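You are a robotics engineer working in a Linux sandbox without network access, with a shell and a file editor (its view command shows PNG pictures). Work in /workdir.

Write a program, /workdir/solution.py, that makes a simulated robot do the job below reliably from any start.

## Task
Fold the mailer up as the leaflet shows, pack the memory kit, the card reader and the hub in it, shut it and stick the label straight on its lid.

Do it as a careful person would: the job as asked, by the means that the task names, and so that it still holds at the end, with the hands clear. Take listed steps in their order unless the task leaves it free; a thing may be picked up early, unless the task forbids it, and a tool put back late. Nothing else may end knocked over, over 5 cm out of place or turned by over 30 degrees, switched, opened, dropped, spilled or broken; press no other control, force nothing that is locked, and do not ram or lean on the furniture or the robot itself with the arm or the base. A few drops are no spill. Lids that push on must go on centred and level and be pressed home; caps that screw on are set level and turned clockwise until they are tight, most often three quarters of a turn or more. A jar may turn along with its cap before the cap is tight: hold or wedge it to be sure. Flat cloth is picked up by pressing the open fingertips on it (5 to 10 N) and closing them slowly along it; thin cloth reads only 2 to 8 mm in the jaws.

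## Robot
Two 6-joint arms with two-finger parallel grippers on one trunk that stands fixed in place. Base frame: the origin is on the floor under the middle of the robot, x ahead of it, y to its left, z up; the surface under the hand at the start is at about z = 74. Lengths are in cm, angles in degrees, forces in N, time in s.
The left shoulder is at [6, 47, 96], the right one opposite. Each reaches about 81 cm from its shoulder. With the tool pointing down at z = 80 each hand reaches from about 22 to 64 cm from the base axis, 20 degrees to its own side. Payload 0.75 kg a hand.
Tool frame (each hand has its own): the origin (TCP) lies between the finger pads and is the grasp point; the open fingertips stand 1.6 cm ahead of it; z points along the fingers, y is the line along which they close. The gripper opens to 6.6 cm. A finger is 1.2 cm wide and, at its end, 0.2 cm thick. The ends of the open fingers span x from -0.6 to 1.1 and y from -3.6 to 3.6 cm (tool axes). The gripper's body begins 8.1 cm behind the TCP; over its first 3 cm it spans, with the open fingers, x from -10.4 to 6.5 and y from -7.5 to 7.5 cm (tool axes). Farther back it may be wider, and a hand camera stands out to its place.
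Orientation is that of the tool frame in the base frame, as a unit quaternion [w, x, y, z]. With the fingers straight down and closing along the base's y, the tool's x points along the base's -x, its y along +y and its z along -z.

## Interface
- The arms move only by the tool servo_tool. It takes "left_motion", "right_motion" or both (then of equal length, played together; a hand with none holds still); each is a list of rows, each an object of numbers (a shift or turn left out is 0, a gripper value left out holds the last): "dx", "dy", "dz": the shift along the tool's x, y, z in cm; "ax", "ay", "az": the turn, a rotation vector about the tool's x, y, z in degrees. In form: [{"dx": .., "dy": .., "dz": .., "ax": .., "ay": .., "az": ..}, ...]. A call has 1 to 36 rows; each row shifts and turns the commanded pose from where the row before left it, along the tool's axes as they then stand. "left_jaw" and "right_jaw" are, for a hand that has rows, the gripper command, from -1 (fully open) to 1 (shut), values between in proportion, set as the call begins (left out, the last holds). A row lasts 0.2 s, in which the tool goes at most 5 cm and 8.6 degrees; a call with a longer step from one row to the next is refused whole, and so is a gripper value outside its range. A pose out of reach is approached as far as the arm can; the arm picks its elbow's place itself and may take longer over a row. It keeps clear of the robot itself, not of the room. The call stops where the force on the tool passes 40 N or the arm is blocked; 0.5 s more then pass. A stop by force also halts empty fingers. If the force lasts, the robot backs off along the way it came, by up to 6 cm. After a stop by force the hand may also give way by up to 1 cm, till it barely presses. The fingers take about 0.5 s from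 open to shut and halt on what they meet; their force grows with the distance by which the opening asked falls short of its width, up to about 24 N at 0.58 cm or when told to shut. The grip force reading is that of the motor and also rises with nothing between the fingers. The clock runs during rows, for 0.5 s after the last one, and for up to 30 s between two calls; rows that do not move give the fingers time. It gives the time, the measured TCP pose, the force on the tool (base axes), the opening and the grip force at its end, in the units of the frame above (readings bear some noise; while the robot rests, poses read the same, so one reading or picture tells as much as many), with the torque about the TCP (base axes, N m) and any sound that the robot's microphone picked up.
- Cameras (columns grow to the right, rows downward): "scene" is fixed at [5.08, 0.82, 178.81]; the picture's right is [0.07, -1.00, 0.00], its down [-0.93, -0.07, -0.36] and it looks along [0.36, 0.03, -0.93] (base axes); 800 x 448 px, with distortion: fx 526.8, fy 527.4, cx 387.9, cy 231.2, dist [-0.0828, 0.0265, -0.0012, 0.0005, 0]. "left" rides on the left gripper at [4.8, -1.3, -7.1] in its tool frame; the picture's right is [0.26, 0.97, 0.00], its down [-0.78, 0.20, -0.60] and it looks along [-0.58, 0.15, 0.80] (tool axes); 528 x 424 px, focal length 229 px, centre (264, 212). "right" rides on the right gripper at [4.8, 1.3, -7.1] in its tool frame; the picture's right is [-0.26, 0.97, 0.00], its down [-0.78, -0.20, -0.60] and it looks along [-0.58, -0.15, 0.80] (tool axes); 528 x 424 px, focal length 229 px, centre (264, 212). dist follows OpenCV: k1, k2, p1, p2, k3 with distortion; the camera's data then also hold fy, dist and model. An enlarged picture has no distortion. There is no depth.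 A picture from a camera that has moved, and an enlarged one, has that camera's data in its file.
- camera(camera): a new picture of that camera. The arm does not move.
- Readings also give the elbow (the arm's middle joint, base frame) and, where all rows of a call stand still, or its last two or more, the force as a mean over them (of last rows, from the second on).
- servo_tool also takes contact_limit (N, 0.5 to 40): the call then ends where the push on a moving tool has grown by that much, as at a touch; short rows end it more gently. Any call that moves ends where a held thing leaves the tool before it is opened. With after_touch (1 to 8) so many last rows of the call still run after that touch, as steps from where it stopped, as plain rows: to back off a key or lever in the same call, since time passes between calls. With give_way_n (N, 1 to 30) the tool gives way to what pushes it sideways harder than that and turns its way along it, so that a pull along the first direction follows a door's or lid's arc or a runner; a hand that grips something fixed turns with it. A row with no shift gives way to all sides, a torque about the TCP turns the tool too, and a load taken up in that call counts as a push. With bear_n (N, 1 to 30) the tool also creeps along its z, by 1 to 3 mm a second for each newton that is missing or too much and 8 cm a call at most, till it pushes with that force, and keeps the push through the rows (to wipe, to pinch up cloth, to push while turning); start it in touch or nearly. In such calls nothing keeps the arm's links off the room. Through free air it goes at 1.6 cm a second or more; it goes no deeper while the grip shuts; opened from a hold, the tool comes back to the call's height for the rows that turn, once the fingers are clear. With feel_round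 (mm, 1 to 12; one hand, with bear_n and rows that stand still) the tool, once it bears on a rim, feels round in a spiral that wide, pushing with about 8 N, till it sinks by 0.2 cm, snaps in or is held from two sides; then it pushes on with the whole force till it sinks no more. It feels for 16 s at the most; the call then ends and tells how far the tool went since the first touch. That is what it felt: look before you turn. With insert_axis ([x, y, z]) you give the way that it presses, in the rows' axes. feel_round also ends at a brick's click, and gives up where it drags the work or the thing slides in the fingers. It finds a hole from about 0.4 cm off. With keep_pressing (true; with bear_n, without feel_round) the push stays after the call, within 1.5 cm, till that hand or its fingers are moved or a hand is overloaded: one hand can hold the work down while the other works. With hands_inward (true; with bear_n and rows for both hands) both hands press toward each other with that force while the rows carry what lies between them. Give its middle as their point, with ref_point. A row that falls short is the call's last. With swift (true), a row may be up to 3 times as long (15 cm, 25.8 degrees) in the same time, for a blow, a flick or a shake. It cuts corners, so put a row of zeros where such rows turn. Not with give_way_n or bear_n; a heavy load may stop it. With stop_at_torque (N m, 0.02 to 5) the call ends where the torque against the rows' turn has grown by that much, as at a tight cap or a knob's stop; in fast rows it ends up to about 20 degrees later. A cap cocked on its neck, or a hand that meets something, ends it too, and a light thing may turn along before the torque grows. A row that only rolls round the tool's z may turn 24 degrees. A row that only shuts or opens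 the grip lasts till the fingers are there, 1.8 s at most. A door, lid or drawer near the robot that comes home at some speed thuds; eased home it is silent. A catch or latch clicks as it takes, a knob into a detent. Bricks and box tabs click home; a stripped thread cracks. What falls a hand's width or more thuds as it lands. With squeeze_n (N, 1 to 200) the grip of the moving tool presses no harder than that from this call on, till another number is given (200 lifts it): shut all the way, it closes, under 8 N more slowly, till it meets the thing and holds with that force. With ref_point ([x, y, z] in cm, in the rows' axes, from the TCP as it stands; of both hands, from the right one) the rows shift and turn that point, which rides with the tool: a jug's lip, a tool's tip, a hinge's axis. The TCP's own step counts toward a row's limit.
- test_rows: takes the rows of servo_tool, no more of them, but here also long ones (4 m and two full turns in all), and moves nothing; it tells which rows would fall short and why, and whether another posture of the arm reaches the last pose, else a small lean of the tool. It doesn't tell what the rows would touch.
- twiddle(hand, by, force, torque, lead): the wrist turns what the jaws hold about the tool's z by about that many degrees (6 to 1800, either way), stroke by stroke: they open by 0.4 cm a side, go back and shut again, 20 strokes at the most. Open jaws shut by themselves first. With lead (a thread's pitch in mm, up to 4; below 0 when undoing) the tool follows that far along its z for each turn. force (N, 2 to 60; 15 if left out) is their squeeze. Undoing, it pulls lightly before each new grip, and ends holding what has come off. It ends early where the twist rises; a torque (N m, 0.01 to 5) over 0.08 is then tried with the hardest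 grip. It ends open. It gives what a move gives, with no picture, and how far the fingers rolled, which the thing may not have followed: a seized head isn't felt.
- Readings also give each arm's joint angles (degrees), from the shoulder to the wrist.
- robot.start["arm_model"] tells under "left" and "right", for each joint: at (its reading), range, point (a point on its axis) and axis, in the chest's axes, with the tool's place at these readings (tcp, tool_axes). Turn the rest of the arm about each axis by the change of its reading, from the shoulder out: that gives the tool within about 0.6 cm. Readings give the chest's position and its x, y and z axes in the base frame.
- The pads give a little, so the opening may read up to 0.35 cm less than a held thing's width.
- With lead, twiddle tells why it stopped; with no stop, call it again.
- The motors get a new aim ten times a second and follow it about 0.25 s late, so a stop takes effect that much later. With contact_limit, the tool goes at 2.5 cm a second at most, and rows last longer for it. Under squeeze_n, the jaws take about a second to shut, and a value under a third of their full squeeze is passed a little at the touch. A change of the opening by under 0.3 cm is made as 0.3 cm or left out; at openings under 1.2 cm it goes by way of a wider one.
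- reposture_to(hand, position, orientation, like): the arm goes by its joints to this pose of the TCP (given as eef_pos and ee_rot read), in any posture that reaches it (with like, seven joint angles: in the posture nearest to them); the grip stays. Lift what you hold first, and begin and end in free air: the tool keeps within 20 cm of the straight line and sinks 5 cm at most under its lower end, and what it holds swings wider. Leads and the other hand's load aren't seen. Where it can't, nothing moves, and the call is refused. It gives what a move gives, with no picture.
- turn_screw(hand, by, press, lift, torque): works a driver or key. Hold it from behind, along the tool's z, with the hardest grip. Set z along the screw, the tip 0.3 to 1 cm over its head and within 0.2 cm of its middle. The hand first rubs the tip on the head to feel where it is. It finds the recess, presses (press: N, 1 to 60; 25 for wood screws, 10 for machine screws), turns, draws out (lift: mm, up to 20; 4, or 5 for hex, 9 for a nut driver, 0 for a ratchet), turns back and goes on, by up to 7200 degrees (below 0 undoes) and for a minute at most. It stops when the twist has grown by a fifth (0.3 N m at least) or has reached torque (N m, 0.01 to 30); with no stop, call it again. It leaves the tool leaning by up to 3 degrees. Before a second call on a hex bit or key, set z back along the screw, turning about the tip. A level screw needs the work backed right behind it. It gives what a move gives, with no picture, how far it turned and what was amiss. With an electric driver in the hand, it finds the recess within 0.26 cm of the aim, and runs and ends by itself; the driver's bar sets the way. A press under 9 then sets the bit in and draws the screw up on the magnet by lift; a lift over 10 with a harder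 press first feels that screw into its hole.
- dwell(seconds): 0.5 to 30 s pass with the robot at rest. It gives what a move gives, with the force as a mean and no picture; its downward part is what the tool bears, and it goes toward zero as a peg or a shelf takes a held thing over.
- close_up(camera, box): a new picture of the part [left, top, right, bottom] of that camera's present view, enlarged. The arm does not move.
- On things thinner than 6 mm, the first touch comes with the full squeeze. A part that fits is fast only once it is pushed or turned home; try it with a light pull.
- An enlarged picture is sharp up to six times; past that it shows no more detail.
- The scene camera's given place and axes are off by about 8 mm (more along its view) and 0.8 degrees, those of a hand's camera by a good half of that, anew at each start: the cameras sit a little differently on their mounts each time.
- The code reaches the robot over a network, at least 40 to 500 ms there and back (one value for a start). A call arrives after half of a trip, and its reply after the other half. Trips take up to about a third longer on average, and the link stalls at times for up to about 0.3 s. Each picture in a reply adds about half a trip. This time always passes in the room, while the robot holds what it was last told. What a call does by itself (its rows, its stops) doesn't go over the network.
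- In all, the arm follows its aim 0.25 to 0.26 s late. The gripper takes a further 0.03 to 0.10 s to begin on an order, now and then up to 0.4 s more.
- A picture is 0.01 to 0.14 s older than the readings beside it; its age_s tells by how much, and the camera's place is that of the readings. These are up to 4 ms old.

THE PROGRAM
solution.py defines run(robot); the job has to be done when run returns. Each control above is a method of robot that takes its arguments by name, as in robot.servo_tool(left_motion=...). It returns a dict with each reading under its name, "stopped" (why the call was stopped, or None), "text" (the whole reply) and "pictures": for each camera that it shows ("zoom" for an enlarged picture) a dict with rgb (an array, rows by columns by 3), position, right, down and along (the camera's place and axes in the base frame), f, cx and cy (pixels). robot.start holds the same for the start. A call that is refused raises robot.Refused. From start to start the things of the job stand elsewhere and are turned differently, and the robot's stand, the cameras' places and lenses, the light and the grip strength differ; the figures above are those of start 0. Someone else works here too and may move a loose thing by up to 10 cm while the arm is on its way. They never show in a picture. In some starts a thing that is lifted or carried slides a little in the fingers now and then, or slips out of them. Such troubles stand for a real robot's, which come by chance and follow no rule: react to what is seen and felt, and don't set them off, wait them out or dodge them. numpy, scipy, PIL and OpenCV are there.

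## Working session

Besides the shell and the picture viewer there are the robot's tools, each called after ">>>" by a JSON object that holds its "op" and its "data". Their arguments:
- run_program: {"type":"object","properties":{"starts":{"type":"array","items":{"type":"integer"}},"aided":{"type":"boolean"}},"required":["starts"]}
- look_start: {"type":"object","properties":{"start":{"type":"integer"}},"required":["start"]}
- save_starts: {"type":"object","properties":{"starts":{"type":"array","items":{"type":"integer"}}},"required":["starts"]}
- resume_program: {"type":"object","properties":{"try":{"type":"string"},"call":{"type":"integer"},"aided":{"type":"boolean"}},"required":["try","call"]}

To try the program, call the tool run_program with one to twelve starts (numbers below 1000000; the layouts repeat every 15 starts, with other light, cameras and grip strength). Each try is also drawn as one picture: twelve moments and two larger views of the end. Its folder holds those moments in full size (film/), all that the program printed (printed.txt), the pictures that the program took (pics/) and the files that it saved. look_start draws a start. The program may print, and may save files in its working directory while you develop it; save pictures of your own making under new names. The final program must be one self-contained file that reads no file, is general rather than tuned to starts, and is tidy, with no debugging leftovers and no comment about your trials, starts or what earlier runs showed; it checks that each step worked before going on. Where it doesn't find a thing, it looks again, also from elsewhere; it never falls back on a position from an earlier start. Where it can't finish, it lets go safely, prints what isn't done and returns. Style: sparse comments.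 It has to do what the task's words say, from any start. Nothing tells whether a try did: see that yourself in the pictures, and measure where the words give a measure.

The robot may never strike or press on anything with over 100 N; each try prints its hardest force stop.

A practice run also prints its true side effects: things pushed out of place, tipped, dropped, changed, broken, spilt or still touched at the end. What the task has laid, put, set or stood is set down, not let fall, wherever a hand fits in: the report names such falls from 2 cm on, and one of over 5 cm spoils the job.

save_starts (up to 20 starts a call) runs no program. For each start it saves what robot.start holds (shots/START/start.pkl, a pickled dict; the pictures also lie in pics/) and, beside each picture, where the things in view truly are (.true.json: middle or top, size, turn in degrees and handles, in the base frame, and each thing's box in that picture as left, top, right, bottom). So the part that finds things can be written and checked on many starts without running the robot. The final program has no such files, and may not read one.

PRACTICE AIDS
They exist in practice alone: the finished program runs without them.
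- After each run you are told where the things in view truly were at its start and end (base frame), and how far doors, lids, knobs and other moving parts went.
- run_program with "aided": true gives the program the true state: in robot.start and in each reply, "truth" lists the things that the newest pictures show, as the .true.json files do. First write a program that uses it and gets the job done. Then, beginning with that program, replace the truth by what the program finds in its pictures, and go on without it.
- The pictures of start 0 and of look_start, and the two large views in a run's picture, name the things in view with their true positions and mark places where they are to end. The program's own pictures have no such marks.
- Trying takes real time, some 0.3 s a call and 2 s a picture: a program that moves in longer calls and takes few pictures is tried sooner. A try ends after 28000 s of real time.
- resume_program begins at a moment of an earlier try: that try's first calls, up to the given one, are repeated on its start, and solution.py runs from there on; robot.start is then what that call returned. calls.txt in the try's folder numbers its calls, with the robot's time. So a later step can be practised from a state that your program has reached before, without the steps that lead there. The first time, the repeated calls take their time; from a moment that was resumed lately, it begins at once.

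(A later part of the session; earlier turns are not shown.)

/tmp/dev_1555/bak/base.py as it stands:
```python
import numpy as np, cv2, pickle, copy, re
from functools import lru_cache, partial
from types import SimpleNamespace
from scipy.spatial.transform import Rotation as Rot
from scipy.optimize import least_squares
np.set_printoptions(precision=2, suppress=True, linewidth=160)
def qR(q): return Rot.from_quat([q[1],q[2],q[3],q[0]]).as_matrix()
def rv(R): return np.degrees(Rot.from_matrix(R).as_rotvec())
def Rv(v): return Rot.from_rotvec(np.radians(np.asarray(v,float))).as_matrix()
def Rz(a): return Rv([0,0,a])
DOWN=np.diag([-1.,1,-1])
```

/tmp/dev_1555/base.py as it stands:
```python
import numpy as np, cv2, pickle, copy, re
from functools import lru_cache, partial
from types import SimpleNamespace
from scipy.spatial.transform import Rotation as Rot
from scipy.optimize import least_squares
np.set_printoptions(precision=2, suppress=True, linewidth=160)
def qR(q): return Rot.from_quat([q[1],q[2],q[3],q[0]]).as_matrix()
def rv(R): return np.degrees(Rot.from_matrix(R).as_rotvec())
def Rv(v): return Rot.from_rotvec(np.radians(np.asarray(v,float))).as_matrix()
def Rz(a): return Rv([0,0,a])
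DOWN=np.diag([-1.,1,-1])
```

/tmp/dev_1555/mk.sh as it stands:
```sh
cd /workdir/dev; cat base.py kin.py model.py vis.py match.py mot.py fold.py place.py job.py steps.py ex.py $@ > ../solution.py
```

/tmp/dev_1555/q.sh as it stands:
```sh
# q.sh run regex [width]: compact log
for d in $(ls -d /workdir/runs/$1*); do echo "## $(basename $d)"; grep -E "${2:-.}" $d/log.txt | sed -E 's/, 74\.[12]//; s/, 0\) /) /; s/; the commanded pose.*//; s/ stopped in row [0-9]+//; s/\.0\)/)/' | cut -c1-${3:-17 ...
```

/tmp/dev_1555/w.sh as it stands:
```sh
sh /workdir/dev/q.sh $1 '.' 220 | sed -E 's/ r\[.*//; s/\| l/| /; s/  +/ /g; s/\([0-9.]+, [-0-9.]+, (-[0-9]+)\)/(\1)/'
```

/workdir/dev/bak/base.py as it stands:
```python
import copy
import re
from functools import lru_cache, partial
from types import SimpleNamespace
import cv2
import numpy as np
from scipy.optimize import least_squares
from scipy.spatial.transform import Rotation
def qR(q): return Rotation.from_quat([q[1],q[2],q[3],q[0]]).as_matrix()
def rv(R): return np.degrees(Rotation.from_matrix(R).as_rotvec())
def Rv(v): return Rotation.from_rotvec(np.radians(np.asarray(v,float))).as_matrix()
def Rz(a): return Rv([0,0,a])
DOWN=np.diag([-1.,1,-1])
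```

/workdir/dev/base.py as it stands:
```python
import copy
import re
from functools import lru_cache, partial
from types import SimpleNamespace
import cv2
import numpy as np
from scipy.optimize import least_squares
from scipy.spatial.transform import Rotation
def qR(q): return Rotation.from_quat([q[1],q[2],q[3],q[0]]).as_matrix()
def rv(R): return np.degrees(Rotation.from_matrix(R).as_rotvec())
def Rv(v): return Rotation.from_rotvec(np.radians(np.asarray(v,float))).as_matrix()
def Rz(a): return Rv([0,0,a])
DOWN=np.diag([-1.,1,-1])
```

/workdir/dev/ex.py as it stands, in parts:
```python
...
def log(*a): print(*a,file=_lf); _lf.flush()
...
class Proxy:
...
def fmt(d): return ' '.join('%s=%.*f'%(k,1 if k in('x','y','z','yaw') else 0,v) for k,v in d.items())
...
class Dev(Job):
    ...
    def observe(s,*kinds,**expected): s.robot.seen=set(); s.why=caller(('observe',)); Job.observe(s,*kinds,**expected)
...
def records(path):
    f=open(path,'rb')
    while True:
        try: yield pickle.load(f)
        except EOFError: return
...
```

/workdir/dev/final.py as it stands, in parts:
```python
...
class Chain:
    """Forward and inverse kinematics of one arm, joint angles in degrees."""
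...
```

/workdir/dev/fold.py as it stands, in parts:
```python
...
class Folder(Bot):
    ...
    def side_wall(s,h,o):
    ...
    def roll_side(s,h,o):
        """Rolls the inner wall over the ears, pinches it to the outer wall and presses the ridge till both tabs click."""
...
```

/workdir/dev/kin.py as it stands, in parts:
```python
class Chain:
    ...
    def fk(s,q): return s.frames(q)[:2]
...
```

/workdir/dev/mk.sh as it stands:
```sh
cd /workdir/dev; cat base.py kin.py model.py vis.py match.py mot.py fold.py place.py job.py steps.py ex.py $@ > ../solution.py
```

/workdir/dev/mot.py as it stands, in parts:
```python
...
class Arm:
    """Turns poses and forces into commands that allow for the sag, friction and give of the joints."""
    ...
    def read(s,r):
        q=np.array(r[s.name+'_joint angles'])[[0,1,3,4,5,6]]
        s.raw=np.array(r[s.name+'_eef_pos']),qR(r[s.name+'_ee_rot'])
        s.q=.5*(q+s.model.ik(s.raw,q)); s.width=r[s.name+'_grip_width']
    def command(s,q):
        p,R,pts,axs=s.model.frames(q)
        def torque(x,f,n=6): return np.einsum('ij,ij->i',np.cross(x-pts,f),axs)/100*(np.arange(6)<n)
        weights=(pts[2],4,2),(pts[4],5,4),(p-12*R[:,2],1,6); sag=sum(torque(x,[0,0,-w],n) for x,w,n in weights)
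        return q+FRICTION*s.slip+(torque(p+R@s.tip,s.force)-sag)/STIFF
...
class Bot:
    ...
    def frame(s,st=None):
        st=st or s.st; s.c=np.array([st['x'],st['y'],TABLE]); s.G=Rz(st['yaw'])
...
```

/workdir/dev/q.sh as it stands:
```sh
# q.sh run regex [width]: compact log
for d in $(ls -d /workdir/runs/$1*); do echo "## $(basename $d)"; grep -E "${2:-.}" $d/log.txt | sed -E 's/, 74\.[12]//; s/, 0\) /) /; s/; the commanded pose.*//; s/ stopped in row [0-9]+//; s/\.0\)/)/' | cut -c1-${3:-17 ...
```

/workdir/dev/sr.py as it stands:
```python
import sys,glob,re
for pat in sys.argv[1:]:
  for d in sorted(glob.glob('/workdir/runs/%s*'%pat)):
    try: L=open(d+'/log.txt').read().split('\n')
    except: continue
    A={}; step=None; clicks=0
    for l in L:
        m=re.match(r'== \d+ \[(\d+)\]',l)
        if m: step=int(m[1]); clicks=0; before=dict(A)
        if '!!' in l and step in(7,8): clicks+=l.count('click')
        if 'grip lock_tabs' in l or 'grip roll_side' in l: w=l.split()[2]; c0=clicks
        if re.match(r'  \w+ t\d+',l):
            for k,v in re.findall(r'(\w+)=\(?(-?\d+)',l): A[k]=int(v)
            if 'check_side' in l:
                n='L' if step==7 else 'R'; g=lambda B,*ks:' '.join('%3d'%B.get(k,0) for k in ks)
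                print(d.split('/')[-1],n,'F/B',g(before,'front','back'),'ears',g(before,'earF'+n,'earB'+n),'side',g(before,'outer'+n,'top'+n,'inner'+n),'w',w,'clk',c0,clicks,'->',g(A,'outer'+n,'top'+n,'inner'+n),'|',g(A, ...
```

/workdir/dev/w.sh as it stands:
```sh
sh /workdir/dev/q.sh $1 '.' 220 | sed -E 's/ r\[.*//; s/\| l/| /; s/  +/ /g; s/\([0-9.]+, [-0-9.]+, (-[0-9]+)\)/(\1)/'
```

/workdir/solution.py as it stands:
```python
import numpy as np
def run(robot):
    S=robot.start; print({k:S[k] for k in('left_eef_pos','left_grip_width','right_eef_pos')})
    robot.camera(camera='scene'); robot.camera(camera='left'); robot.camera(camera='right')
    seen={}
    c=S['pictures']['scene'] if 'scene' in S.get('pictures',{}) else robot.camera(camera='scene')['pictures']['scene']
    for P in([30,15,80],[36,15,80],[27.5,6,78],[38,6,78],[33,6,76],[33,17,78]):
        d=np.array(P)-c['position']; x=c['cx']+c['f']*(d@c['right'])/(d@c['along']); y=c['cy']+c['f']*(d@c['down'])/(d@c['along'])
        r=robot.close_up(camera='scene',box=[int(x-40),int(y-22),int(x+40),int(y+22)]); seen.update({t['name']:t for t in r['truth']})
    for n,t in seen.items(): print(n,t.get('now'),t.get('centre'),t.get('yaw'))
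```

View /tmp/m.png

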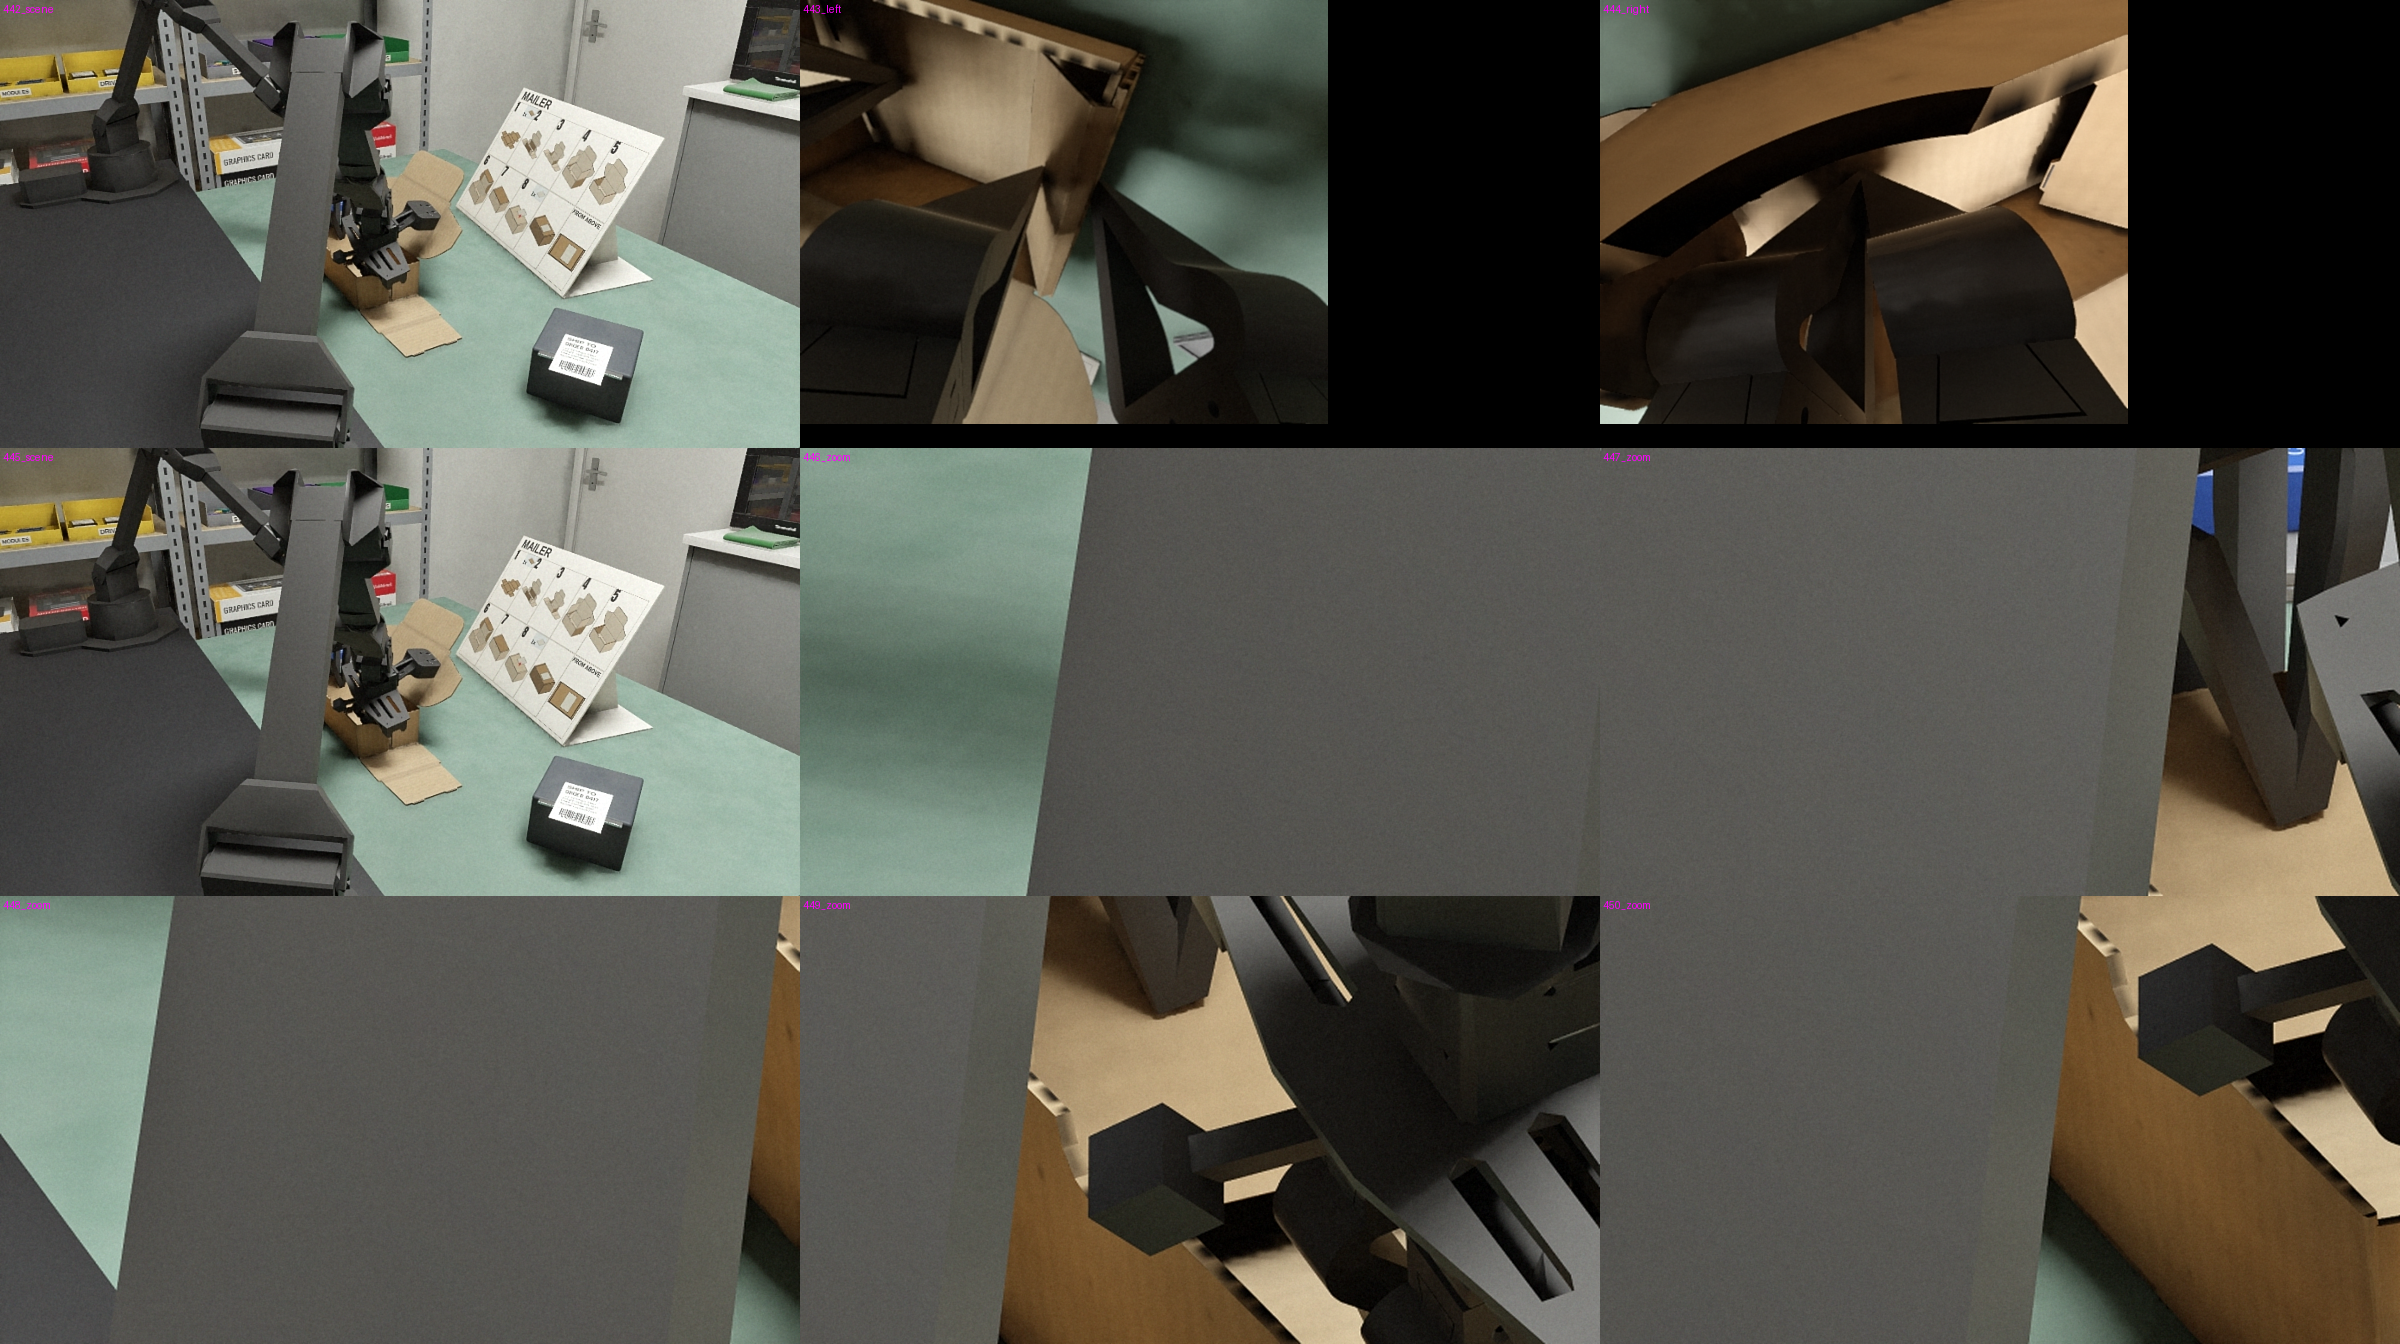

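```bash
cd /workdir/dev; sh w.sh 126_start180 | awk '/\[7\]/{f=1} f' | head -40 | cut -c1-190; echo; sh w.sh 126_start300 | awk '/\[7\]/{f=1} f' | head -30 | cut -c1-190
```

```text
== 11 [7] locking the left side wall call 330 t602
 feel left -0.03
 side_wall t643 (-91) d(0.2 -0.2 -0.3) innerL=19 earFL=92(82) earBL=91(83)
== 12 [7] locking the left side wall call 352 t643
 side_wall t666 (-91) d(0.2 -0.2 -0.3) outerL=(34) topL=1(-3) innerL=20 earFL=92(82) earBL=91(83)
== 13 [7] locking the left side wall call 366 t666
 . roll_side 164 (-90) earFR=81 outerL=90 topL=52 innerL=41 | [-7.1 -1.1 7.1][ 0.8 -1.1 -0.6][3 7 1]
 . roll_side 181 (-90) topL=70 earBL=95 | [-7.6 -1.1 6.5][ 0. -1.1 -0.8][-3 3 7]
 . roll_side 200 (-90) topL=93 innerL=37 | [-7.5 -1. 5.8][ 0. -1. -0.9][-5 -2 1]
 . roll_side 220 (-90) topL=97 innerL=44 | [-7.3 -0.8 5. ][-0. -0.8 -0.8][-10 -6 8]
 . roll_side 235 (-90) innerL=48 | [-7.2 -0.7 4.5][-0. -0.7 -0.5][-10 -6 8]
 . roll_side 244 (-90) innerL=54 | [-7.2 -0.4 4. ][-0.1 -0.4 -0.2][-9 -7 6]
 !! 389 roll_side (left hand): the held thing left the tool
 . roll_side 252 (-91) innerL=57 | [-7.1 0. 3.6][0.1 0. 0.7][-9 -7 6]
 . roll_side 261 (-91) innerL=62 | [-7.4 0.2 3.5][0.3 0.2 1.1][4 2 4]
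 . roll_side 270 (-91) topL=95 innerL=68 | [-7.9 0.2 3.5][0.6 0.2 1.5][3 2 5]
 . lock_tabs (-91) | [-7.9 0.2 3.5][0.5 0.2 1.5][5 0 7]
 grip lock_tabs 1.85 [0.5 0.2 1.5]
 . lock_tabs (-91) topL=81 innerL=87 | [-8.6 0.2 3.4][0.4 0.2 1.1][6 4 1]
 . lock_tabs (-91) topL=77 innerL=92 | [-8.5 0.3 3.4][0.5 0.3 1.9][-13 -11 25]
 . lock_tabs (-91) topL=67 innerL=109 | [-8.6 0.3 3.4][0.3 0.2 1. ][2 2 0]
 . lock_tabs (-91) topL=82 innerL=98 | [-8.8 0.5 2.7][0.2 0.5 1.2][-7 -6 21]
 . lock_tabs (-91) | [-8.7 0.2 2.3][0.2 0.2 0. ][12 7 -5]
 . lock_tabs (-91) | [-9. 0.1 2.3][-0.1 0.1 0.8][-14 -13 26]
 . lock_tabs (-91) | [-9.1 0. 2.3][-0. -0. -0.1][ 1 2 -10]
 . lock_tabs (-91) | [-8.7 0.3 3. ][0.3 0.2 0.6][ 0 0 -4]
 . lock_tabs (-91) | [-8.8 1.5 9.9][0.2 0.2 0.6][-1 -1 -4]
 check_side t754 (-91) d(0.1 -0.2 -0.3) front=(88) back=(89) outerL=90 topL=82(89) innerL=97(92) earFL=90 earBL=90
== 14 [7] locking the left side wall call 432 t754
 . roll_side 200 (-92) | [-7.6 -0.9 5.4][-0.1 -0.9 -1.3][-5 -2 -4]
 . roll_side 220 (-92) | [-7.5 -0.9 4.6][-0.2 -0.9 -1.3][-7 -5 2]
 . roll_side 235 (-92) | [-7.3 -0.7 4.1][-0.1 -0.7 -0.8][-9 -5 3]
 . roll_side 244 (-92) | [-7.4 -0.4 3.7][-0.2 -0.4 -0.5][-8 -5 2]
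 . roll_side 252 (-92) | [-7.4 -0.1 2.6][-0.2 -0.1 -0.3][-6 -4 3]
 . roll_side 261 (-92) | [-7.9 -0.2 1.8][-0.2 -0.2 -0.5][ 7 6 -4]
 . roll_side 270 (-92) | [-8.6 -0.1 1.6][-0.1 -0.1 -0.4][ 6 5 -1]
 . lock_tabs (-92) | [-8.6 -0. 1.6][-0.2 -0. -0.3][6 4 0]
 grip lock_tabs 0.90 [-0.2 -0. -0.3]
 . lock_tabs (-92) | [-8.9 -0. 1.6][ 0. -0. -0.2][11 8 9]
 . lock_tabs (-92) | [-9.1 0.1 1.4][-0.2 0.1 -0.1][-6 -5 21]

== 11 [7] locking the left side wall call 306 t546
 feel left -0.01
 side_wall t587 (-91) d(0.1 -0.2 -0.6) innerL=13
== 12 [7] locking the left side wall call 328 t587
 side_wall t610 (-91) d(0.1 -0.2 -0.6) outerL=(33) topL=1(-3) innerL=15
== 13 [7] locking the left side wall call 342 t610
 . roll_side 158 (-91) earFR=83 outerL=90 topL=48 innerL=31 earBL=95 | [-7.3 -0.6 7.5][ 0.6 -0.6 -0.3][1 7 5]
 . roll_side 181 (-91) topL=66 | [-7.4 -0.7 7. ][ 0.2 -0.7 -0.3][-4 3 7]
 . roll_side 200 (-91) topL=87 | [-7.3 -0.7 6.3][ 0.1 -0.7 -0.3][-6 -2 4]
 . roll_side 220 (-91) topL=97 innerL=38 | [-7.2 -0.6 5.4][ 0.1 -0.6 -0.4][-10 -5 10]
 . roll_side 235 (-91) innerL=44 | [-7. -0.4 5. ][ 0.1 -0.4 -0. ][-12 -7 10]
 . roll_side 244 (-91) innerL=54 | [-7.1 -0.2 4.2][ 0.1 -0.2 0.1][-9 -6 7]
 . roll_side 252 (-91) innerL=60 | [-7. 0.1 3.2][0.1 0.1 0.4][-8 -6 9]
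 . roll_side 261 (-91) topL=96 innerL=66 earBL=89 | [-7.5 0.1 3.2][0.2 0.1 0.8][3 2 8]
 . roll_side 270 (-91) topL=90 innerL=74 | [-7.9 0.1 3.1][0.5 0.1 1.2][ 3 0 10]
 . lock_tabs (-91) | [-7.9 0.1 3.2][0.5 0.1 1.2][2 1 9]
 grip lock_tabs 1.84 [0.5 0.1 1.2]
 . lock_tabs (-91) topL=76 innerL=96 | [-8.6 0.1 3.2][0.3 0.1 0.8][3 2 6]
 . lock_tabs (-91) topL=73 innerL=99 | [-8.6 0.2 3.1][0.4 0.2 1.5][-15 -11 29]
 . lock_tabs (-91) innerL=108 | [-8.7 0.1 2.9][0.3 0.1 0.6][7 5 1]
 !! 379 lock_tabs heard: click, click
 . lock_tabs (-91) topL=82 innerL=98 | [-8.8 0.2 2.9][0.1 0.2 1.3][-14 -11 30]
 . lock_tabs (-91) | [-8.9 0.2 2.9][-0.1 -0. -0. ][-5 -2 -7]
 . lock_tabs (-91) | [-8.8 0.3 3. ][0. 0. 0.1][-1 -1 -4]
 . lock_tabs (-91) | [-8.7 1.3 9.8][ 0.2 -0.1 -0.1][ 1 -1 -4]
 check_side t693 (-91) d(0.1 -0.2 -0.0) front=(88) back=(89) outerL=90 topL=82(93) innerL=97 earFL=90 earBL=90
== 14 [8] locking the right side wall call 403 t693
 feel right -0.00
 side_wall t743 (-90) d(0.1 -0.2 -0.6) innerR=15 earFR=95(88) topL=82(93)
== 15 [8] locking the right side wall call 428 t743
```

```bash
cd /workdir/dev; python sr.py 119 120 121 122 123 124 126 | cut -c1-130 | awk '{ if ($0 ~ /clk [0-9]+ [01] /) print }'; python sr.py 119 120 121 122 123 124 126 | wc -l
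```

```text
126_start180 L F/B  86  91 ears  92  91 side  34   1  20 w 1.85 clk 0 0 ->  90  82  97 |  88  89  90  90
126_start180 L F/B  88  89 ears  90  90 side  90  82  97 w 0.90 clk 0 0 ->  90  86  93 |  88  89  90  90
126_start180 L F/B  88  89 ears  90  90 side  90  86  93 w 0.88 clk 0 0 ->  90  88  91 |  89  89  90  90
126_start180 L F/B  89  89 ears  90  90 side  90  88  91 w 0.90 clk 0 0 ->  90  90  89 |  88  89  90  90
126_start180 L F/B  88  89 ears  90  90 side  90  90  89 w 0.88 clk 0 0 ->  90  91  88 |  89  89  90  90
126_start180 L F/B  89  89 ears  90  90 side  90  91  88 w 0.90 clk 0 0 ->  90  92  87 |  89  89  90  90
126_start180 L F/B  89  89 ears  90  90 side  90  92  87 w 0.88 clk 0 0 ->  90  93  87 |  89  89  90  90
126_start300 R F/B  88  89 ears  95  89 side  32   1  18 w 1.76 clk 0 0 ->  90  77 102 |  88  87  90  85
126_start304 L F/B  86  90 ears  90  91 side  33   1  23 w 1.89 clk 0 0 ->  90  79 100 |  86  90  90  90
55
```

```bash
cd /workdir/dev; cat > cfg.py <<'E'
ORACLE=False
RESUME=['126_start180']; WATCH=('roll_side','mv:lock_tabs'); EVERY=4; MORE=1
def ZOOM(s,tag): return [-8.5,0,5],9
def adopt(j,S,**st):
    j.r=S; j.st.update(st); j.frame()
    for a in j.arm.values(): a.read(S); a.aim=a.q.copy(); a.cmd=a.model.fk(a.command(a.aim))
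def pick_state(robot,tag):
    global JOB
    robot=Proxy(robot)
    x=[x for x in records(glob.glob('/workdir/runs/%s*/data.pkl'%RESUME[0])[0]) if x[0]=='state' and x[1]==tag][0]
    _,_,d,arms,p,r,i=x
    JOB=j=Dev.__new__(Dev); j.__dict__=d; robot.__dict__.update(p); j.robot=robot; j.locked={}; j.r=r; j.arm={}; j.count=j.first=d.get('count',1)-1
    for h,a in arms.items():
        j.arm[h]=A=Arm.__new__(Arm); A.__dict__=a
        for k in('model','chain'): c=Chain.__new__(Chain); c.__dict__=a[k]; a[k]=c
    return j
def run(robot):
    j=pick_state(robot,'13'); adopt(j,robot.start,x=38.6,y=2.3,yaw=-91)
    try:
        log('held',j.held,fmt(j.st)); j.observe('end',outerL=34,topL=-3,innerL=19); log(fmt(j.st)); j.roll_side('left','right')
    except Exception: log('ERROR',traceback.format_exc())
E
sh mk.sh cfg.py; python -c "import ast;ast.parse(open('../solution.py').read())"
```

```text
(no output)
```

>>> {"op": "resume_program", "data": {"try": "runs/125_start180", "call": 376, "aided": true}}

```text
start 180: the program ran to its end; ended at 834 s after 78 calls; force stops 1, the hardest at 49 N; side effects: none; picture: runs/129_start180/film.png
truly, at the start (base frame, cm): mailer middle [33.1, 8.8, 74.1], turned -71.0 degrees; memory kit middle [41.6, 40.1, 75.2], turned 67.0 degrees; mailer inside top [33.4, 8.9, 74.3], turned -71.0 degrees; card reader middle [48.6, 37.1, 75.2], turned 67.0 degrees; hub middle [55.6, 34.1, 75.2], turned 67.0 degrees; label middle [46.4, -39.5, 81.5], turned -59.0 degrees; order tray middle [48.6, 37.1, 74.4], turned 67.0 degrees; mailer right outer wall middle [37.1, -3.1, 74.1], turned to -0.0 degrees (shut 90.0, open 0.0); mailer right wall top middle [38.2, -6.5, 74.1], turned to 0.0 degrees (shut 90.0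, open 0.0); mailer left lid wing middle [45.9, 24.3, 74.1], turned to 0.0 degrees (shut 90.0, open 0.0); mailer right front ear middle [28.6, -4.7, 74.1], turned to -0.0 degrees (shut 90.0, open 0.0); mailer right inner wall middle [39.4, -9.9, 74.1], turned to 0.0 degrees (shut 90.0, open 0.0); mailer left back ear middle [37.5, 22.3, 74.1], turned to 0.0 degrees (shut 90.0, open 0.0); mailer right back ear middle [44.8, 0.8, 74.1], turned to 0.0 degrees (shut 90.0, open 0.0); mailer left inner wall middle [26.8, 27.5, 74.1], turned to 0.0 degrees (shut 90.0, open 0.0); mailer front wall middle [24.9, 6.1, 74.1], turned to 0.0 degrees (shut 90.0, open 0.0)
truly, at the end (base frame, cm): mailer middle [38.4, 2.0, 74.1], turned -91.0 degrees; memory kit middle [41.6, 40.1, 75.2], turned 67.0 degrees; mailer inside top [38.8, 2.0, 74.3], turned -91.0 degrees; card reader middle [48.6, 37.1, 75.2], turned 67.0 degrees; hub middle [55.6, 34.1, 75.2], turned 67.0 degrees; label middle [46.4, -39.5, 81.5], turned -59.0 degrees; mailer left wall top middle [38.7, 11.0, 80.7], turned to 81.1 degrees (shut 90.0, open 0.0); mailer right lid wing middle [47.0, -8.8, 84.8], turned to -1.0 degrees (shut 90.0, open 0.0); mailer left lid wing middle [47.5, 12.4, 84.8], turned to 0.1 degrees (shut 90.0, open 0.0); mailer right front ear middle [35.0, -7.2, 77.4], turned to 82.5 degrees (shut 90.0, open 0.0); mailer left outer wall middle [38.7, 11.4, 77.4], turned to 89.6 degrees (shut 90.0, open 0.0); mailer left front ear middle [35.5, 11.1, 77.4], turned to 89.5 degrees (shut 90.0, open 0.0); mailer left inner wall middle [38.6, 10.6, 77.6], turned to 98.2 degrees (shut 90.0, open 0.0); mailer right back ear middle [41.3, -7.1, 77.3], turned to 89.1 degrees (shut 90.0, open 0.0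); mailer right wall top middle [38.0, -14.2, 74.2], turned to 0.1 degrees (shut 90.0, open 0.0); mailer left back ear middle [41.8, 10.9, 77.3], turned to 89.5 degrees (shut 90.0, open 0.0)
truly, parts that move: mailer right outer wall turns from 90 (shut) to 0 (open) degrees: -0 at the start, -0 to 0.9 on the way, 0 at the end; mailer right wall top turns from 90 (shut) to 0 (open) degrees: 0 at the start, 0 to 0.1 on the way, 0.1 at the end; mailer left lid wing turns from 90 (shut) to 0 (open) degrees: 0 at the start, 0 to 0.1 on the way, 0.1 at the end; mailer right front ear turns from 90 (shut) to 0 (open) degrees: -0 at the start, -23.4 to 170.7 on the way, 82.5 at the end; mailer right inner wall turns from 90 (shut) to 0 (open) degrees: 0 at the start, 0 to 0 on the way, -0 at the end; mailer left back ear turns from 90 (shut) to 0 (open) degrees: 0 at the start, -47.6 to 172 on the way, 89.5 at the end; mailer right back ear turns from 90 (shut) to 0 (open) degrees: 0 at the start, -77.6 to 163.8 on the way, 89.1 at the end; mailer left inner wall turns from 90 (shut) to 0 (open) degrees: 0 at the start, 0 to 102.6 on the way, 98.2 at the end
```

```bash
cd /workdir/dev; sh w.sh 129
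```

```text
## 129_start180
held {'right': (3, -1, 0.3)} x=38.6 y=2.3 yaw=-91.0 front=81 back=90 lid=-36 flap=0 outerR=0 topR=0 innerR=0 earFR=88 earBR=88 wingR=0 outerL=34 topL=-3 innerL=22 earFL=82 earBL=83 wingL=0
 run t735 (-92) d(0.1 -0.3 -0.2) outerL=(34) topL=1 innerL=25 earFL=91(82) earBL=94(83)
x=38.6 y=1.8 yaw=-92.2 front=81 back=90 lid=-35 flap=0 outerR=0 topR=0 innerR=0 earFR=88 earBR=88 wingR=0 outerL=34 topL=0 innerL=24 earFL=82 earBL=83 wingL=0
 . roll_side 69 (-91) earFR=82 outerL=42 | [-16.2 -0.2 7.4][-0. -0.2 -0.2][-1 0 -5]
 . roll_side 81 (-91) outerL=53 | [-14.2 -0.1 7.6][-0.1 -0.1 0.1][-4 -5 3]
 . roll_side 93 (-92) outerL=62 | [-12.8 -0.2 8. ][-0.1 -0.2 -0.2][-1 0 -5]
 . roll_side 105 (-92) outerL=73 | [-11.2 -0.2 8.4][ 0.1 -0.2 -0. ][-5 -5 2]
 . roll_side 117 (-92) outerL=83 | [-9.9 -0.3 8.3][ 0.1 -0.3 -0. ][-5 -6 2]
 . roll_side 128 (-92) outerL=90 topL=7 innerL=33 | [-8.6 -0.3 8.2][-0.1 -0.3 -0.1][-7 -7 3]
 . roll_side 140 (-92) topL=15 innerL=46 | [-8.2 -0.3 7.9][ 0.1 -0.3 -0.2][-10 -5 5]
 . roll_side 152 (-91) topL=32 innerL=51 | [-7.1 -1.1 7.6][ 1.1 -1.1 -0.4][-1 3 5]
 . roll_side 164 (-91) topL=36 innerL=55 | [-7. -1.2 7.2][ 0.9 -1.2 -0.5][3 8 2]
 . roll_side 181 (-91) topL=44 innerL=65 | [-7.5 -1.2 6.8][ 0.2 -1.2 -0.5][-3 2 8]
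 . roll_side 200 (-92) topL=66 innerL=69 | [-7.3 -1.1 5.9][ 0.2 -1.1 -0.8][-4 -1 1]
 . roll_side 220 (-92) topL=80 | [-7.2 -1. 4.9][ 0.1 -1. -1. ][-7 -6 5]
 . roll_side 235 (-92) topL=84 | [-7.1 -0.9 4.4][ 0.1 -0.9 -0.6][-8 -6 5]
 . roll_side 244 (-92) topL=90 earBL=92 | [-7.1 -0.6 3.9][ 0. -0.6 -0.3][-7 -6 4]
 . roll_side 252 (-92) topL=96 earBL=89 | [-7.1 -0.3 2.8][ 0. -0.3 -0.1][-7 -6 5]
 . roll_side 261 (-92) topL=91 innerL=73 | [-7.5 -0.3 2.7][ 0.2 -0.3 0.4][5 2 5]
 . roll_side 270 (-92) topL=86 innerL=80 | [-7.9 -0.3 2.7][ 0.5 -0.3 0.8][4 0 8]
 . lock_tabs (-92) | [-7.9 -0.3 2.8][ 0.5 -0.3 0.8][4 0 8]
 grip lock_tabs 1.83 [ 0.5 -0.3 0.8]
 . lock_tabs (-92) topL=72 innerL=103 | [-8.7 -0.3 2.7][ 0.2 -0.3 0.4][4 2 4]
 !! 420 lock_tabs heard: click, click
 . lock_tabs (-92) topL=81 innerL=99 | [-8.9 -0.1 2.2][ 0.1 -0.1 0.6][-8 -6 22]
 . lock_tabs (-92) | [-8.9 -0.1 2.1][-0. 0. -0.][ 3 3 -7]
 . lock_tabs (-91) | [-8.9 -0.2 2.1][-0. -0.1 -0. ][ 5 5 -4]
 . lock_tabs (-91) | [-9.1 1. 8.9][-0.3 -0.1 -0.3][ 0 0 -4]
 check_side t825 (-91) d(0.2 -0.2 -0.8) front=(88) back=(88) outerL=90 topL=81(88) innerL=98(92) earFL=90 earBL=90
```

```bash
cd /workdir/dev; python - <<'E'
s=open('cfg.py').read()
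s=s.replace("EVERY=4","EVERY=99; DY=-.3").replace("log(fmt(j.st)); j.roll_side","j.st['y']+=DY; j.frame(); j.roll_side").replace("log('held',j.held,fmt(j.st)); ","")
open('cfg.py','w').write(s)
E
sh mk.sh cfg.py
```

```text
(no output)
```

>>> {"op": "resume_program", "data": {"try": "runs/125_start180", "call": 376, "aided": true}}

```text
start 180: the program ran to its end; ended at 831 s after 70 calls; force stops 0; side effects: none; picture: runs/130_start180/film.png
truly, at the start (base frame, cm): mailer middle [33.1, 8.8, 74.1], turned -71.0 degrees; memory kit middle [41.6, 40.1, 75.2], turned 67.0 degrees; mailer inside top [33.4, 8.9, 74.3], turned -71.0 degrees; card reader middle [48.6, 37.1, 75.2], turned 67.0 degrees; hub middle [55.6, 34.1, 75.2], turned 67.0 degrees; label middle [46.4, -39.5, 81.5], turned -59.0 degrees; order tray middle [48.6, 37.1, 74.4], turned 67.0 degrees; mailer right outer wall middle [37.1, -3.1, 74.1], turned to -0.0 degrees (shut 90.0, open 0.0); mailer right wall top middle [38.2, -6.5, 74.1], turned to 0.0 degrees (shut 90.0, open 0.0); mailer left lid wing middle [45.9, 24.3, 74.1], turned to 0.0 degrees (shut 90.0, open 0.0); mailer right front ear middle [28.6, -4.7, 74.1], turned to -0.0 degrees (shut 90.0, open 0.0); mailer right inner wall middle [39.4, -9.9, 74.1], turned to 0.0 degrees (shut 90.0, open 0.0); mailer left back ear middle [37.5, 22.3, 74.1], turned to 0.0 degrees (shut 90.0, open 0.0); mailer right back ear middle [44.8, 0.8, 74.1], turned to 0.0 degrees (shut 90.0, open 0.0); mailer left inner wall middle [26.8, 27.5, 74.1], turned to 0.0 degrees (shut 90.0, open 0.0); mailer front wall middle [24.9, 6.1, 74.1], turned to 0.0 degrees (shut 90.0, open 0.0)
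truly, at the end (base frame, cm): mailer middle [38.3, 2.0, 74.1], turned -92.0 degrees; memory kit middle [41.6, 40.1, 75.2], turned 67.0 degrees; mailer inside top [38.7, 2.0, 74.3], turned -92.0 degrees; card reader middle [48.6, 37.1, 75.2], turned 67.0 degrees; hub middle [55.6, 34.1, 75.2], turned 67.0 degrees; label middle [46.4, -39.5, 81.5], turned -59.0 degrees; mailer left wall top middle [38.6, 11.0, 80.8], turned to 72.1 degrees (shut 90.0, open 0.0); mailer left lid wing middle [47.2, 12.4, 84.9], turned to 0.1 degrees (shut 90.0, open 0.0); mailer right lid wing middle [46.7, -8.8, 84.9], turned to -1.0 degrees (shut 90.0, open 0.0); mailer right front ear middle [34.8, -7.4, 77.4], turned to 78.5 degrees (shut 90.0, open 0.0); mailer left outer wall middle [38.6, 11.3, 77.4], turned to 89.8 degrees (shut 90.0, open 0.0); mailer left front ear middle [35.3, 11.1, 77.4], turned to 89.5 degrees (shut 90.0, open 0.0); mailer left inner wall middle [38.6, 10.6, 77.7], turned to 107.0 degrees (shut 90.0, open 0.0); mailer left back ear middle [41.6, 10.9, 77.3], turned to 89.5 degrees (shut 90.0, open 0.0); mailer right wall top middle [37.9, -14.2, 74.2], turned to 0.1 degrees (shut 90.0, open 0.0); mailer right back ear middle [41.1, -7.1, 77.3], turned to 89.1 degrees (shut 90.0, open 0.0)
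truly, parts that move: mailer right outer wall turns from 90 (shut) to 0 (open) degrees: -0 at the start, -0 to -0 on the way, 0 at the end; mailer right wall top turns from 90 (shut) to 0 (open) degrees: 0 at the start, 0 to 0.1 on the way, 0.1 at the end; mailer left lid wing turns from 90 (shut) to 0 (open) degrees: 0 at the start, 0 to 0.1 on the way, 0.1 at the end; mailer right front ear turns from 90 (shut) to 0 (open) degrees: -0 at the start, -0 to 93.5 on the way, 78.5 at the end; mailer right inner wall turns from 90 (shut) to 0 (open) degrees: 0 at the start, 0 to 0 on the way, -0 at the end; mailer left back ear turns from 90 (shut) to 0 (open) degrees: 0 at the start, 0 to 101.4 on the way, 89.5 at the end; mailer right back ear turns from 90 (shut) to 0 (open) degrees: 0 at the start, 0 to 89.1 on the way, 89.1 at the end; mailer left inner wall turns from 90 (shut) to 0 (open) degrees: 0 at the start, 0 to 111.9 on the way, 107 at the end
```

```bash
cd /workdir/dev; sh w.sh 130
```

```text
## 130_start180
 run t735 (-92) d(0.1 -0.2 -0.2) outerL=(34) topL=1(-3) innerL=25 earFL=91(82) earBL=94(83)
 . roll_side 164 (-91) earFR=79 outerL=90 topL=38 innerL=56 | [-7.1 -1.3 7.1][ 0.8 -1.3 -0.6][4 9 1]
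 . roll_side 181 (-91) topL=46 innerL=71 earFL=96 earBL=101 | [-7.7 -1.3 6.6][-0. -1.3 -0.7][-5 1 10]
 . roll_side 200 (-91) topL=62 | [-7.5 -1.1 5.8][-0. -1.1 -0.9][-6 -3 2]
 . roll_side 220 (-91) topL=64 innerL=83 earFL=92 earBL=95 | [-7.4 -0.9 5. ][-0.1 -0.9 -0.9][-6 -4 6]
 . roll_side 235 (-91) innerL=85 | [-7.3 -0.8 4.4][-0.1 -0.8 -0.6][-9 -5 5]
 . roll_side 244 (-91) innerL=89 | [-7.3 -0.6 3.8][-0.1 -0.6 -0.4][-8 -6 4]
 . roll_side 252 (-91) innerL=94 earBL=92 | [-7.3 -0.2 2.6][-0.2 -0.2 -0.2][-7 -4 5]
 . roll_side 261 (-92) innerL=104 | [-7.9 -0.1 2. ][-0.2 -0.1 -0.4][ 7 6 -3]
 . roll_side 270 (-92) innerL=112 | [-8.6 -0.2 1.8][-0.2 -0.2 -0.2][ 5 3 -4]
 . lock_tabs (-92) | [-8.6 -0.2 1.8][-0.2 -0.2 -0.2][7 5 1]
 grip lock_tabs 0.88 [-0.2 -0.2 -0.2]
 . lock_tabs (-92) topL=66 innerL=110 | [-8.9 -0.3 1.7][ 0. -0.3 -0. ][10 6 11]
 . lock_tabs (-92) topL=71 | [-9.1 -0.2 1.6][-0.2 -0.2 0. ][-7 -5 23]
 . lock_tabs (-92) | [-8.9 -0.2 1.5][ 0.1 -0.2 -0.3][15 9 6]
 . lock_tabs (-92) | [-9.1 -0.2 1.3][-0.2 -0.2 -0.2][-4 -3 18]
 . lock_tabs (-92) | [-9. -0.2 1.2][-0. -0.2 -0.5][15 11 5]
 . lock_tabs (-92) | [-9.2 -0.2 1.1][-0.3 -0.2 -0.4][-5 -3 18]
 . lock_tabs (-92) | [-9.2 -0.2 1.1][ 0. 0. -0.][5 4 6]
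 . lock_tabs (-92) | [-9.3 -0.3 1.1][-0.1 -0. -0.1][-2 0 2]
 . lock_tabs (-92) | [-9.1 0.7 8. ][ 0.1 -0.3 -0.1][ 1 -1 -4]
 check_side t822 (-92) d(0.2 -0.2 0.1) front=(86) back=(90) outerL=90 topL=72(94) innerL=107(92) earFL=90 earBL=90
```

```bash
cd /workdir/dev; python - <<'E'
s=open('cfg.py').read()
s=s.replace("j.roll_side('left','right')","j.roll_side('left','right'); log('locked',j.locked); j.side_wall('left','right'); log('clicks',j.clicks)").replace("WATCH=('roll_side','mv:lock_tabs')","WATCH=('roll_side',)")
open('cfg.py','w').write(s)
E
sh mk.sh cfg.py
```

```text
(no output)
```

>>> {"op": "resume_program", "data": {"try": "runs/125_start180", "call": 376, "aided": true}}

```text
start 180: the program ran to its end; ended at 913 s after 116 calls; force stops 0; side effects: none; picture: runs/131_start180/film.png
truly, at the start (base frame, cm): mailer middle [33.1, 8.8, 74.1], turned -71.0 degrees; memory kit middle [41.6, 40.1, 75.2], turned 67.0 degrees; mailer inside top [33.4, 8.9, 74.3], turned -71.0 degrees; card reader middle [48.6, 37.1, 75.2], turned 67.0 degrees; hub middle [55.6, 34.1, 75.2], turned 67.0 degrees; label middle [46.4, -39.5, 81.5], turned -59.0 degrees; order tray middle [48.6, 37.1, 74.4], turned 67.0 degrees; mailer right outer wall middle [37.1, -3.1, 74.1], turned to -0.0 degrees (shut 90.0, open 0.0); mailer right wall top middle [38.2, -6.5, 74.1], turned to 0.0 degrees (shut 90.0, open 0.0); mailer left lid wing middle [45.9, 24.3, 74.1], turned to 0.0 degrees (shut 90.0, open 0.0); mailer right front ear middle [28.6, -4.7, 74.1], turned to -0.0 degrees (shut 90.0, open 0.0); mailer right inner wall middle [39.4, -9.9, 74.1], turned to 0.0 degrees (shut 90.0, open 0.0); mailer left back ear middle [37.5, 22.3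, 74.1], turned to 0.0 degrees (shut 90.0, open 0.0); mailer right back ear middle [44.8, 0.8, 74.1], turned to 0.0 degrees (shut 90.0, open 0.0); mailer left inner wall middle [26.8, 27.5, 74.1], turned to 0.0 degrees (shut 90.0, open 0.0); mailer front wall middle [24.9, 6.1, 74.1], turned to 0.0 degrees (shut 90.0, open 0.0)
truly, at the end (base frame, cm): mailer middle [38.4, 2.1, 74.1], turned -92.0 degrees; memory kit middle [41.6, 40.1, 75.2], turned 67.0 degrees; mailer inside top [38.8, 2.1, 74.3], turned -92.0 degrees; card reader middle [48.6, 37.1, 75.2], turned 67.0 degrees; hub middle [55.6, 34.1, 75.2], turned 67.0 degrees; label middle [46.4, -39.5, 81.5], turned -59.0 degrees; mailer left wall top middle [39.0, 15.5, 79.6], turned to 34.1 degrees (shut 90.0, open 0.0); mailer left inner wall middle [38.9, 12.5, 81.1], turned to 73.4 degrees (shut 90.0, open 0.0); mailer right lid wing middle [46.7, -8.8, 84.8], turned to -1.0 degrees (shut 90.0, open 0.0); mailer left lid wing middle [47.6, 12.3, 84.9], turned to 0.1 degrees (shut 90.0, open 0.0); mailer right front ear middle [34.8, -7.2, 77.4], turned to 78.0 degrees (shut 90.0, open 0.0); mailer left outer wall middle [38.9, 13.5, 76.7], turned to 51.7 degrees (shut 90.0, open 0.0); mailer left front ear middle [35.6, 11.3, 77.4], turned to 88.5 degrees (shut 90.0, open 0.0); mailer right wall top middle [37.7, -14.0, 74.2], turned to 0.1 degrees (shut 90.0, open 0.0); mailer right back ear middle [41.1, -7.0, 77.3], turned to 89.1 degrees (shut 90.0, open 0.0); mailer right inner wall middle [37.6, -17.6, 74.2], turned to -0.0 degrees (shut 90.0, open 0.0)
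truly, parts that move: mailer right outer wall turns from 90 (shut) to 0 (open) degrees: -0 at the start, -0 to 0.4 on the way, 0.4 at the end; mailer right wall top turns from 90 (shut) to 0 (open) degrees: 0 at the start, 0 to 0.1 on the way, 0.1 at the end; mailer left lid wing turns from 90 (shut) to 0 (open) degrees: 0 at the start, 0 to 0.1 on the way, 0.1 at the end; mailer right front ear turns from 90 (shut) to 0 (open) degrees: -0 at the start, -0 to 93.5 on the way, 78 at the end; mailer right inner wall turns from 90 (shut) to 0 (open) degrees: 0 at the start, 0 to 0 on the way, -0 at the end; mailer left back ear turns from 90 (shut) to 0 (open) degrees: 0 at the start, 0 to 95.8 on the way, 89.2 at the end; mailer right back ear turns from 90 (shut) to 0 (open) degrees: 0 at the start, 0 to 89.1 on the way, 89.1 at the end; mailer left inner wall turns from 90 (shut) to 0 (open) degrees: 0 at the start, 0 to 127.6 on the way, 73.4 at the end
```

```bash
cd /workdir/dev; sh w.sh 131
```

```text
## 131_start180
 run t735 (-92) d(0.2 -0.2 -0.2) outerL=(34) topL=1 innerL=25 earFL=91(82) earBL=94(83)
 . roll_side 164 (-91) earFR=78 outerL=90 topL=37 innerL=57 | [-7.1 -1.2 7.1][ 0.8 -1.2 -0.6][3 8 2]
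 !! 384 roll_side (left hand): the held thing left the tool
 . roll_side 181 (-92) innerL=84 | [-7.6 -1.1 6.4][ 0. -1.1 -0.8][-5 -1 1]
 . roll_side 200 (-92) topL=41 innerL=87 | [-7.5 -0.9 6.1][ 0. -0.9 -0.6][-8 -5 1]
 . roll_side 220 (-92) innerL=97 | [-7.3 -0.6 5.5][-0. -0.6 -0.4][-10 -7 6]
 . roll_side 235 (-92) innerL=104 | [-7.2 -0.4 4.9][-0. -0.4 -0.1][-12 -7 7]
 !! 393 roll_side (left hand): the held thing left the tool
 . roll_side 244 (-92) innerL=110 | [-7.2 -0. 4.4][-0. -0. 0.2][-8 -6 0]
 . roll_side 252 (-92) innerL=118 | [-7.2 0.3 3.5][-0. 0.3 0.6][-8 -6 6]
 . roll_side 261 (-92) innerL=128 earBL=90 | [-7.7 0.6 3.1][-0. 0.6 0.7][6 5 0]
 . roll_side 270 (-92) topL=48 innerL=125 | [-8.2 0.6 3. ][0.2 0.6 1. ][5 4 1]
 grip lock_tabs 0.94 [0. 0.6 1. ]
 check_side t822 (-92) d(0.1 -0.2 -0.0) front=(86) back=(90) outerL=52 topL=33 innerL=73 earFL=88(93) earBL=89
locked {'left': False}
 . roll_side 200 (-93) outerL=90 topL=44 innerL=101 earFL=91 earBL=94 | [-7.4 -0.9 5.6][ 0.1 -0.9 -1.1][-3 0 -2]
 . roll_side 220 (-93) innerL=106 | [-7.2 -1. 4.8][ 0.1 -1. -1. ][-8 -5 4]
 . roll_side 235 (-93) innerL=108 | [-7.1 -0.8 4.3][ 0.1 -0.8 -0.7][-10 -7 4]
 . roll_side 244 (-93) innerL=112 | [-7.1 -0.5 3.8][ 0.1 -0.5 -0.4][-9 -5 4]
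 . roll_side 252 (-93) innerL=114 earBL=90 | [-7. -0.1 2.7][ 0.1 -0.1 -0.2][-3 -2 3]
 . roll_side 261 (-93) innerL=120 | [-7.7 -0.3 2. ][ 0.1 -0.3 -0.3][ 8 4 -3]
 !! 453 roll_side (left hand): the held thing left the tool
 . roll_side 270 (-93) topL=56 | [-8.2 -0.2 1.9][ 0.2 -0.2 -0.1][ 9 5 -7]
 grip lock_tabs 0.88 [ 0.1 -0.2 -0. ]
 check_side t905 (-92) d(0.2 -0.2 -0.9) front=(86) back=(89) outerL=52 topL=34(38) innerL=73(70) earFL=88 earBL=89
clicks 0
```

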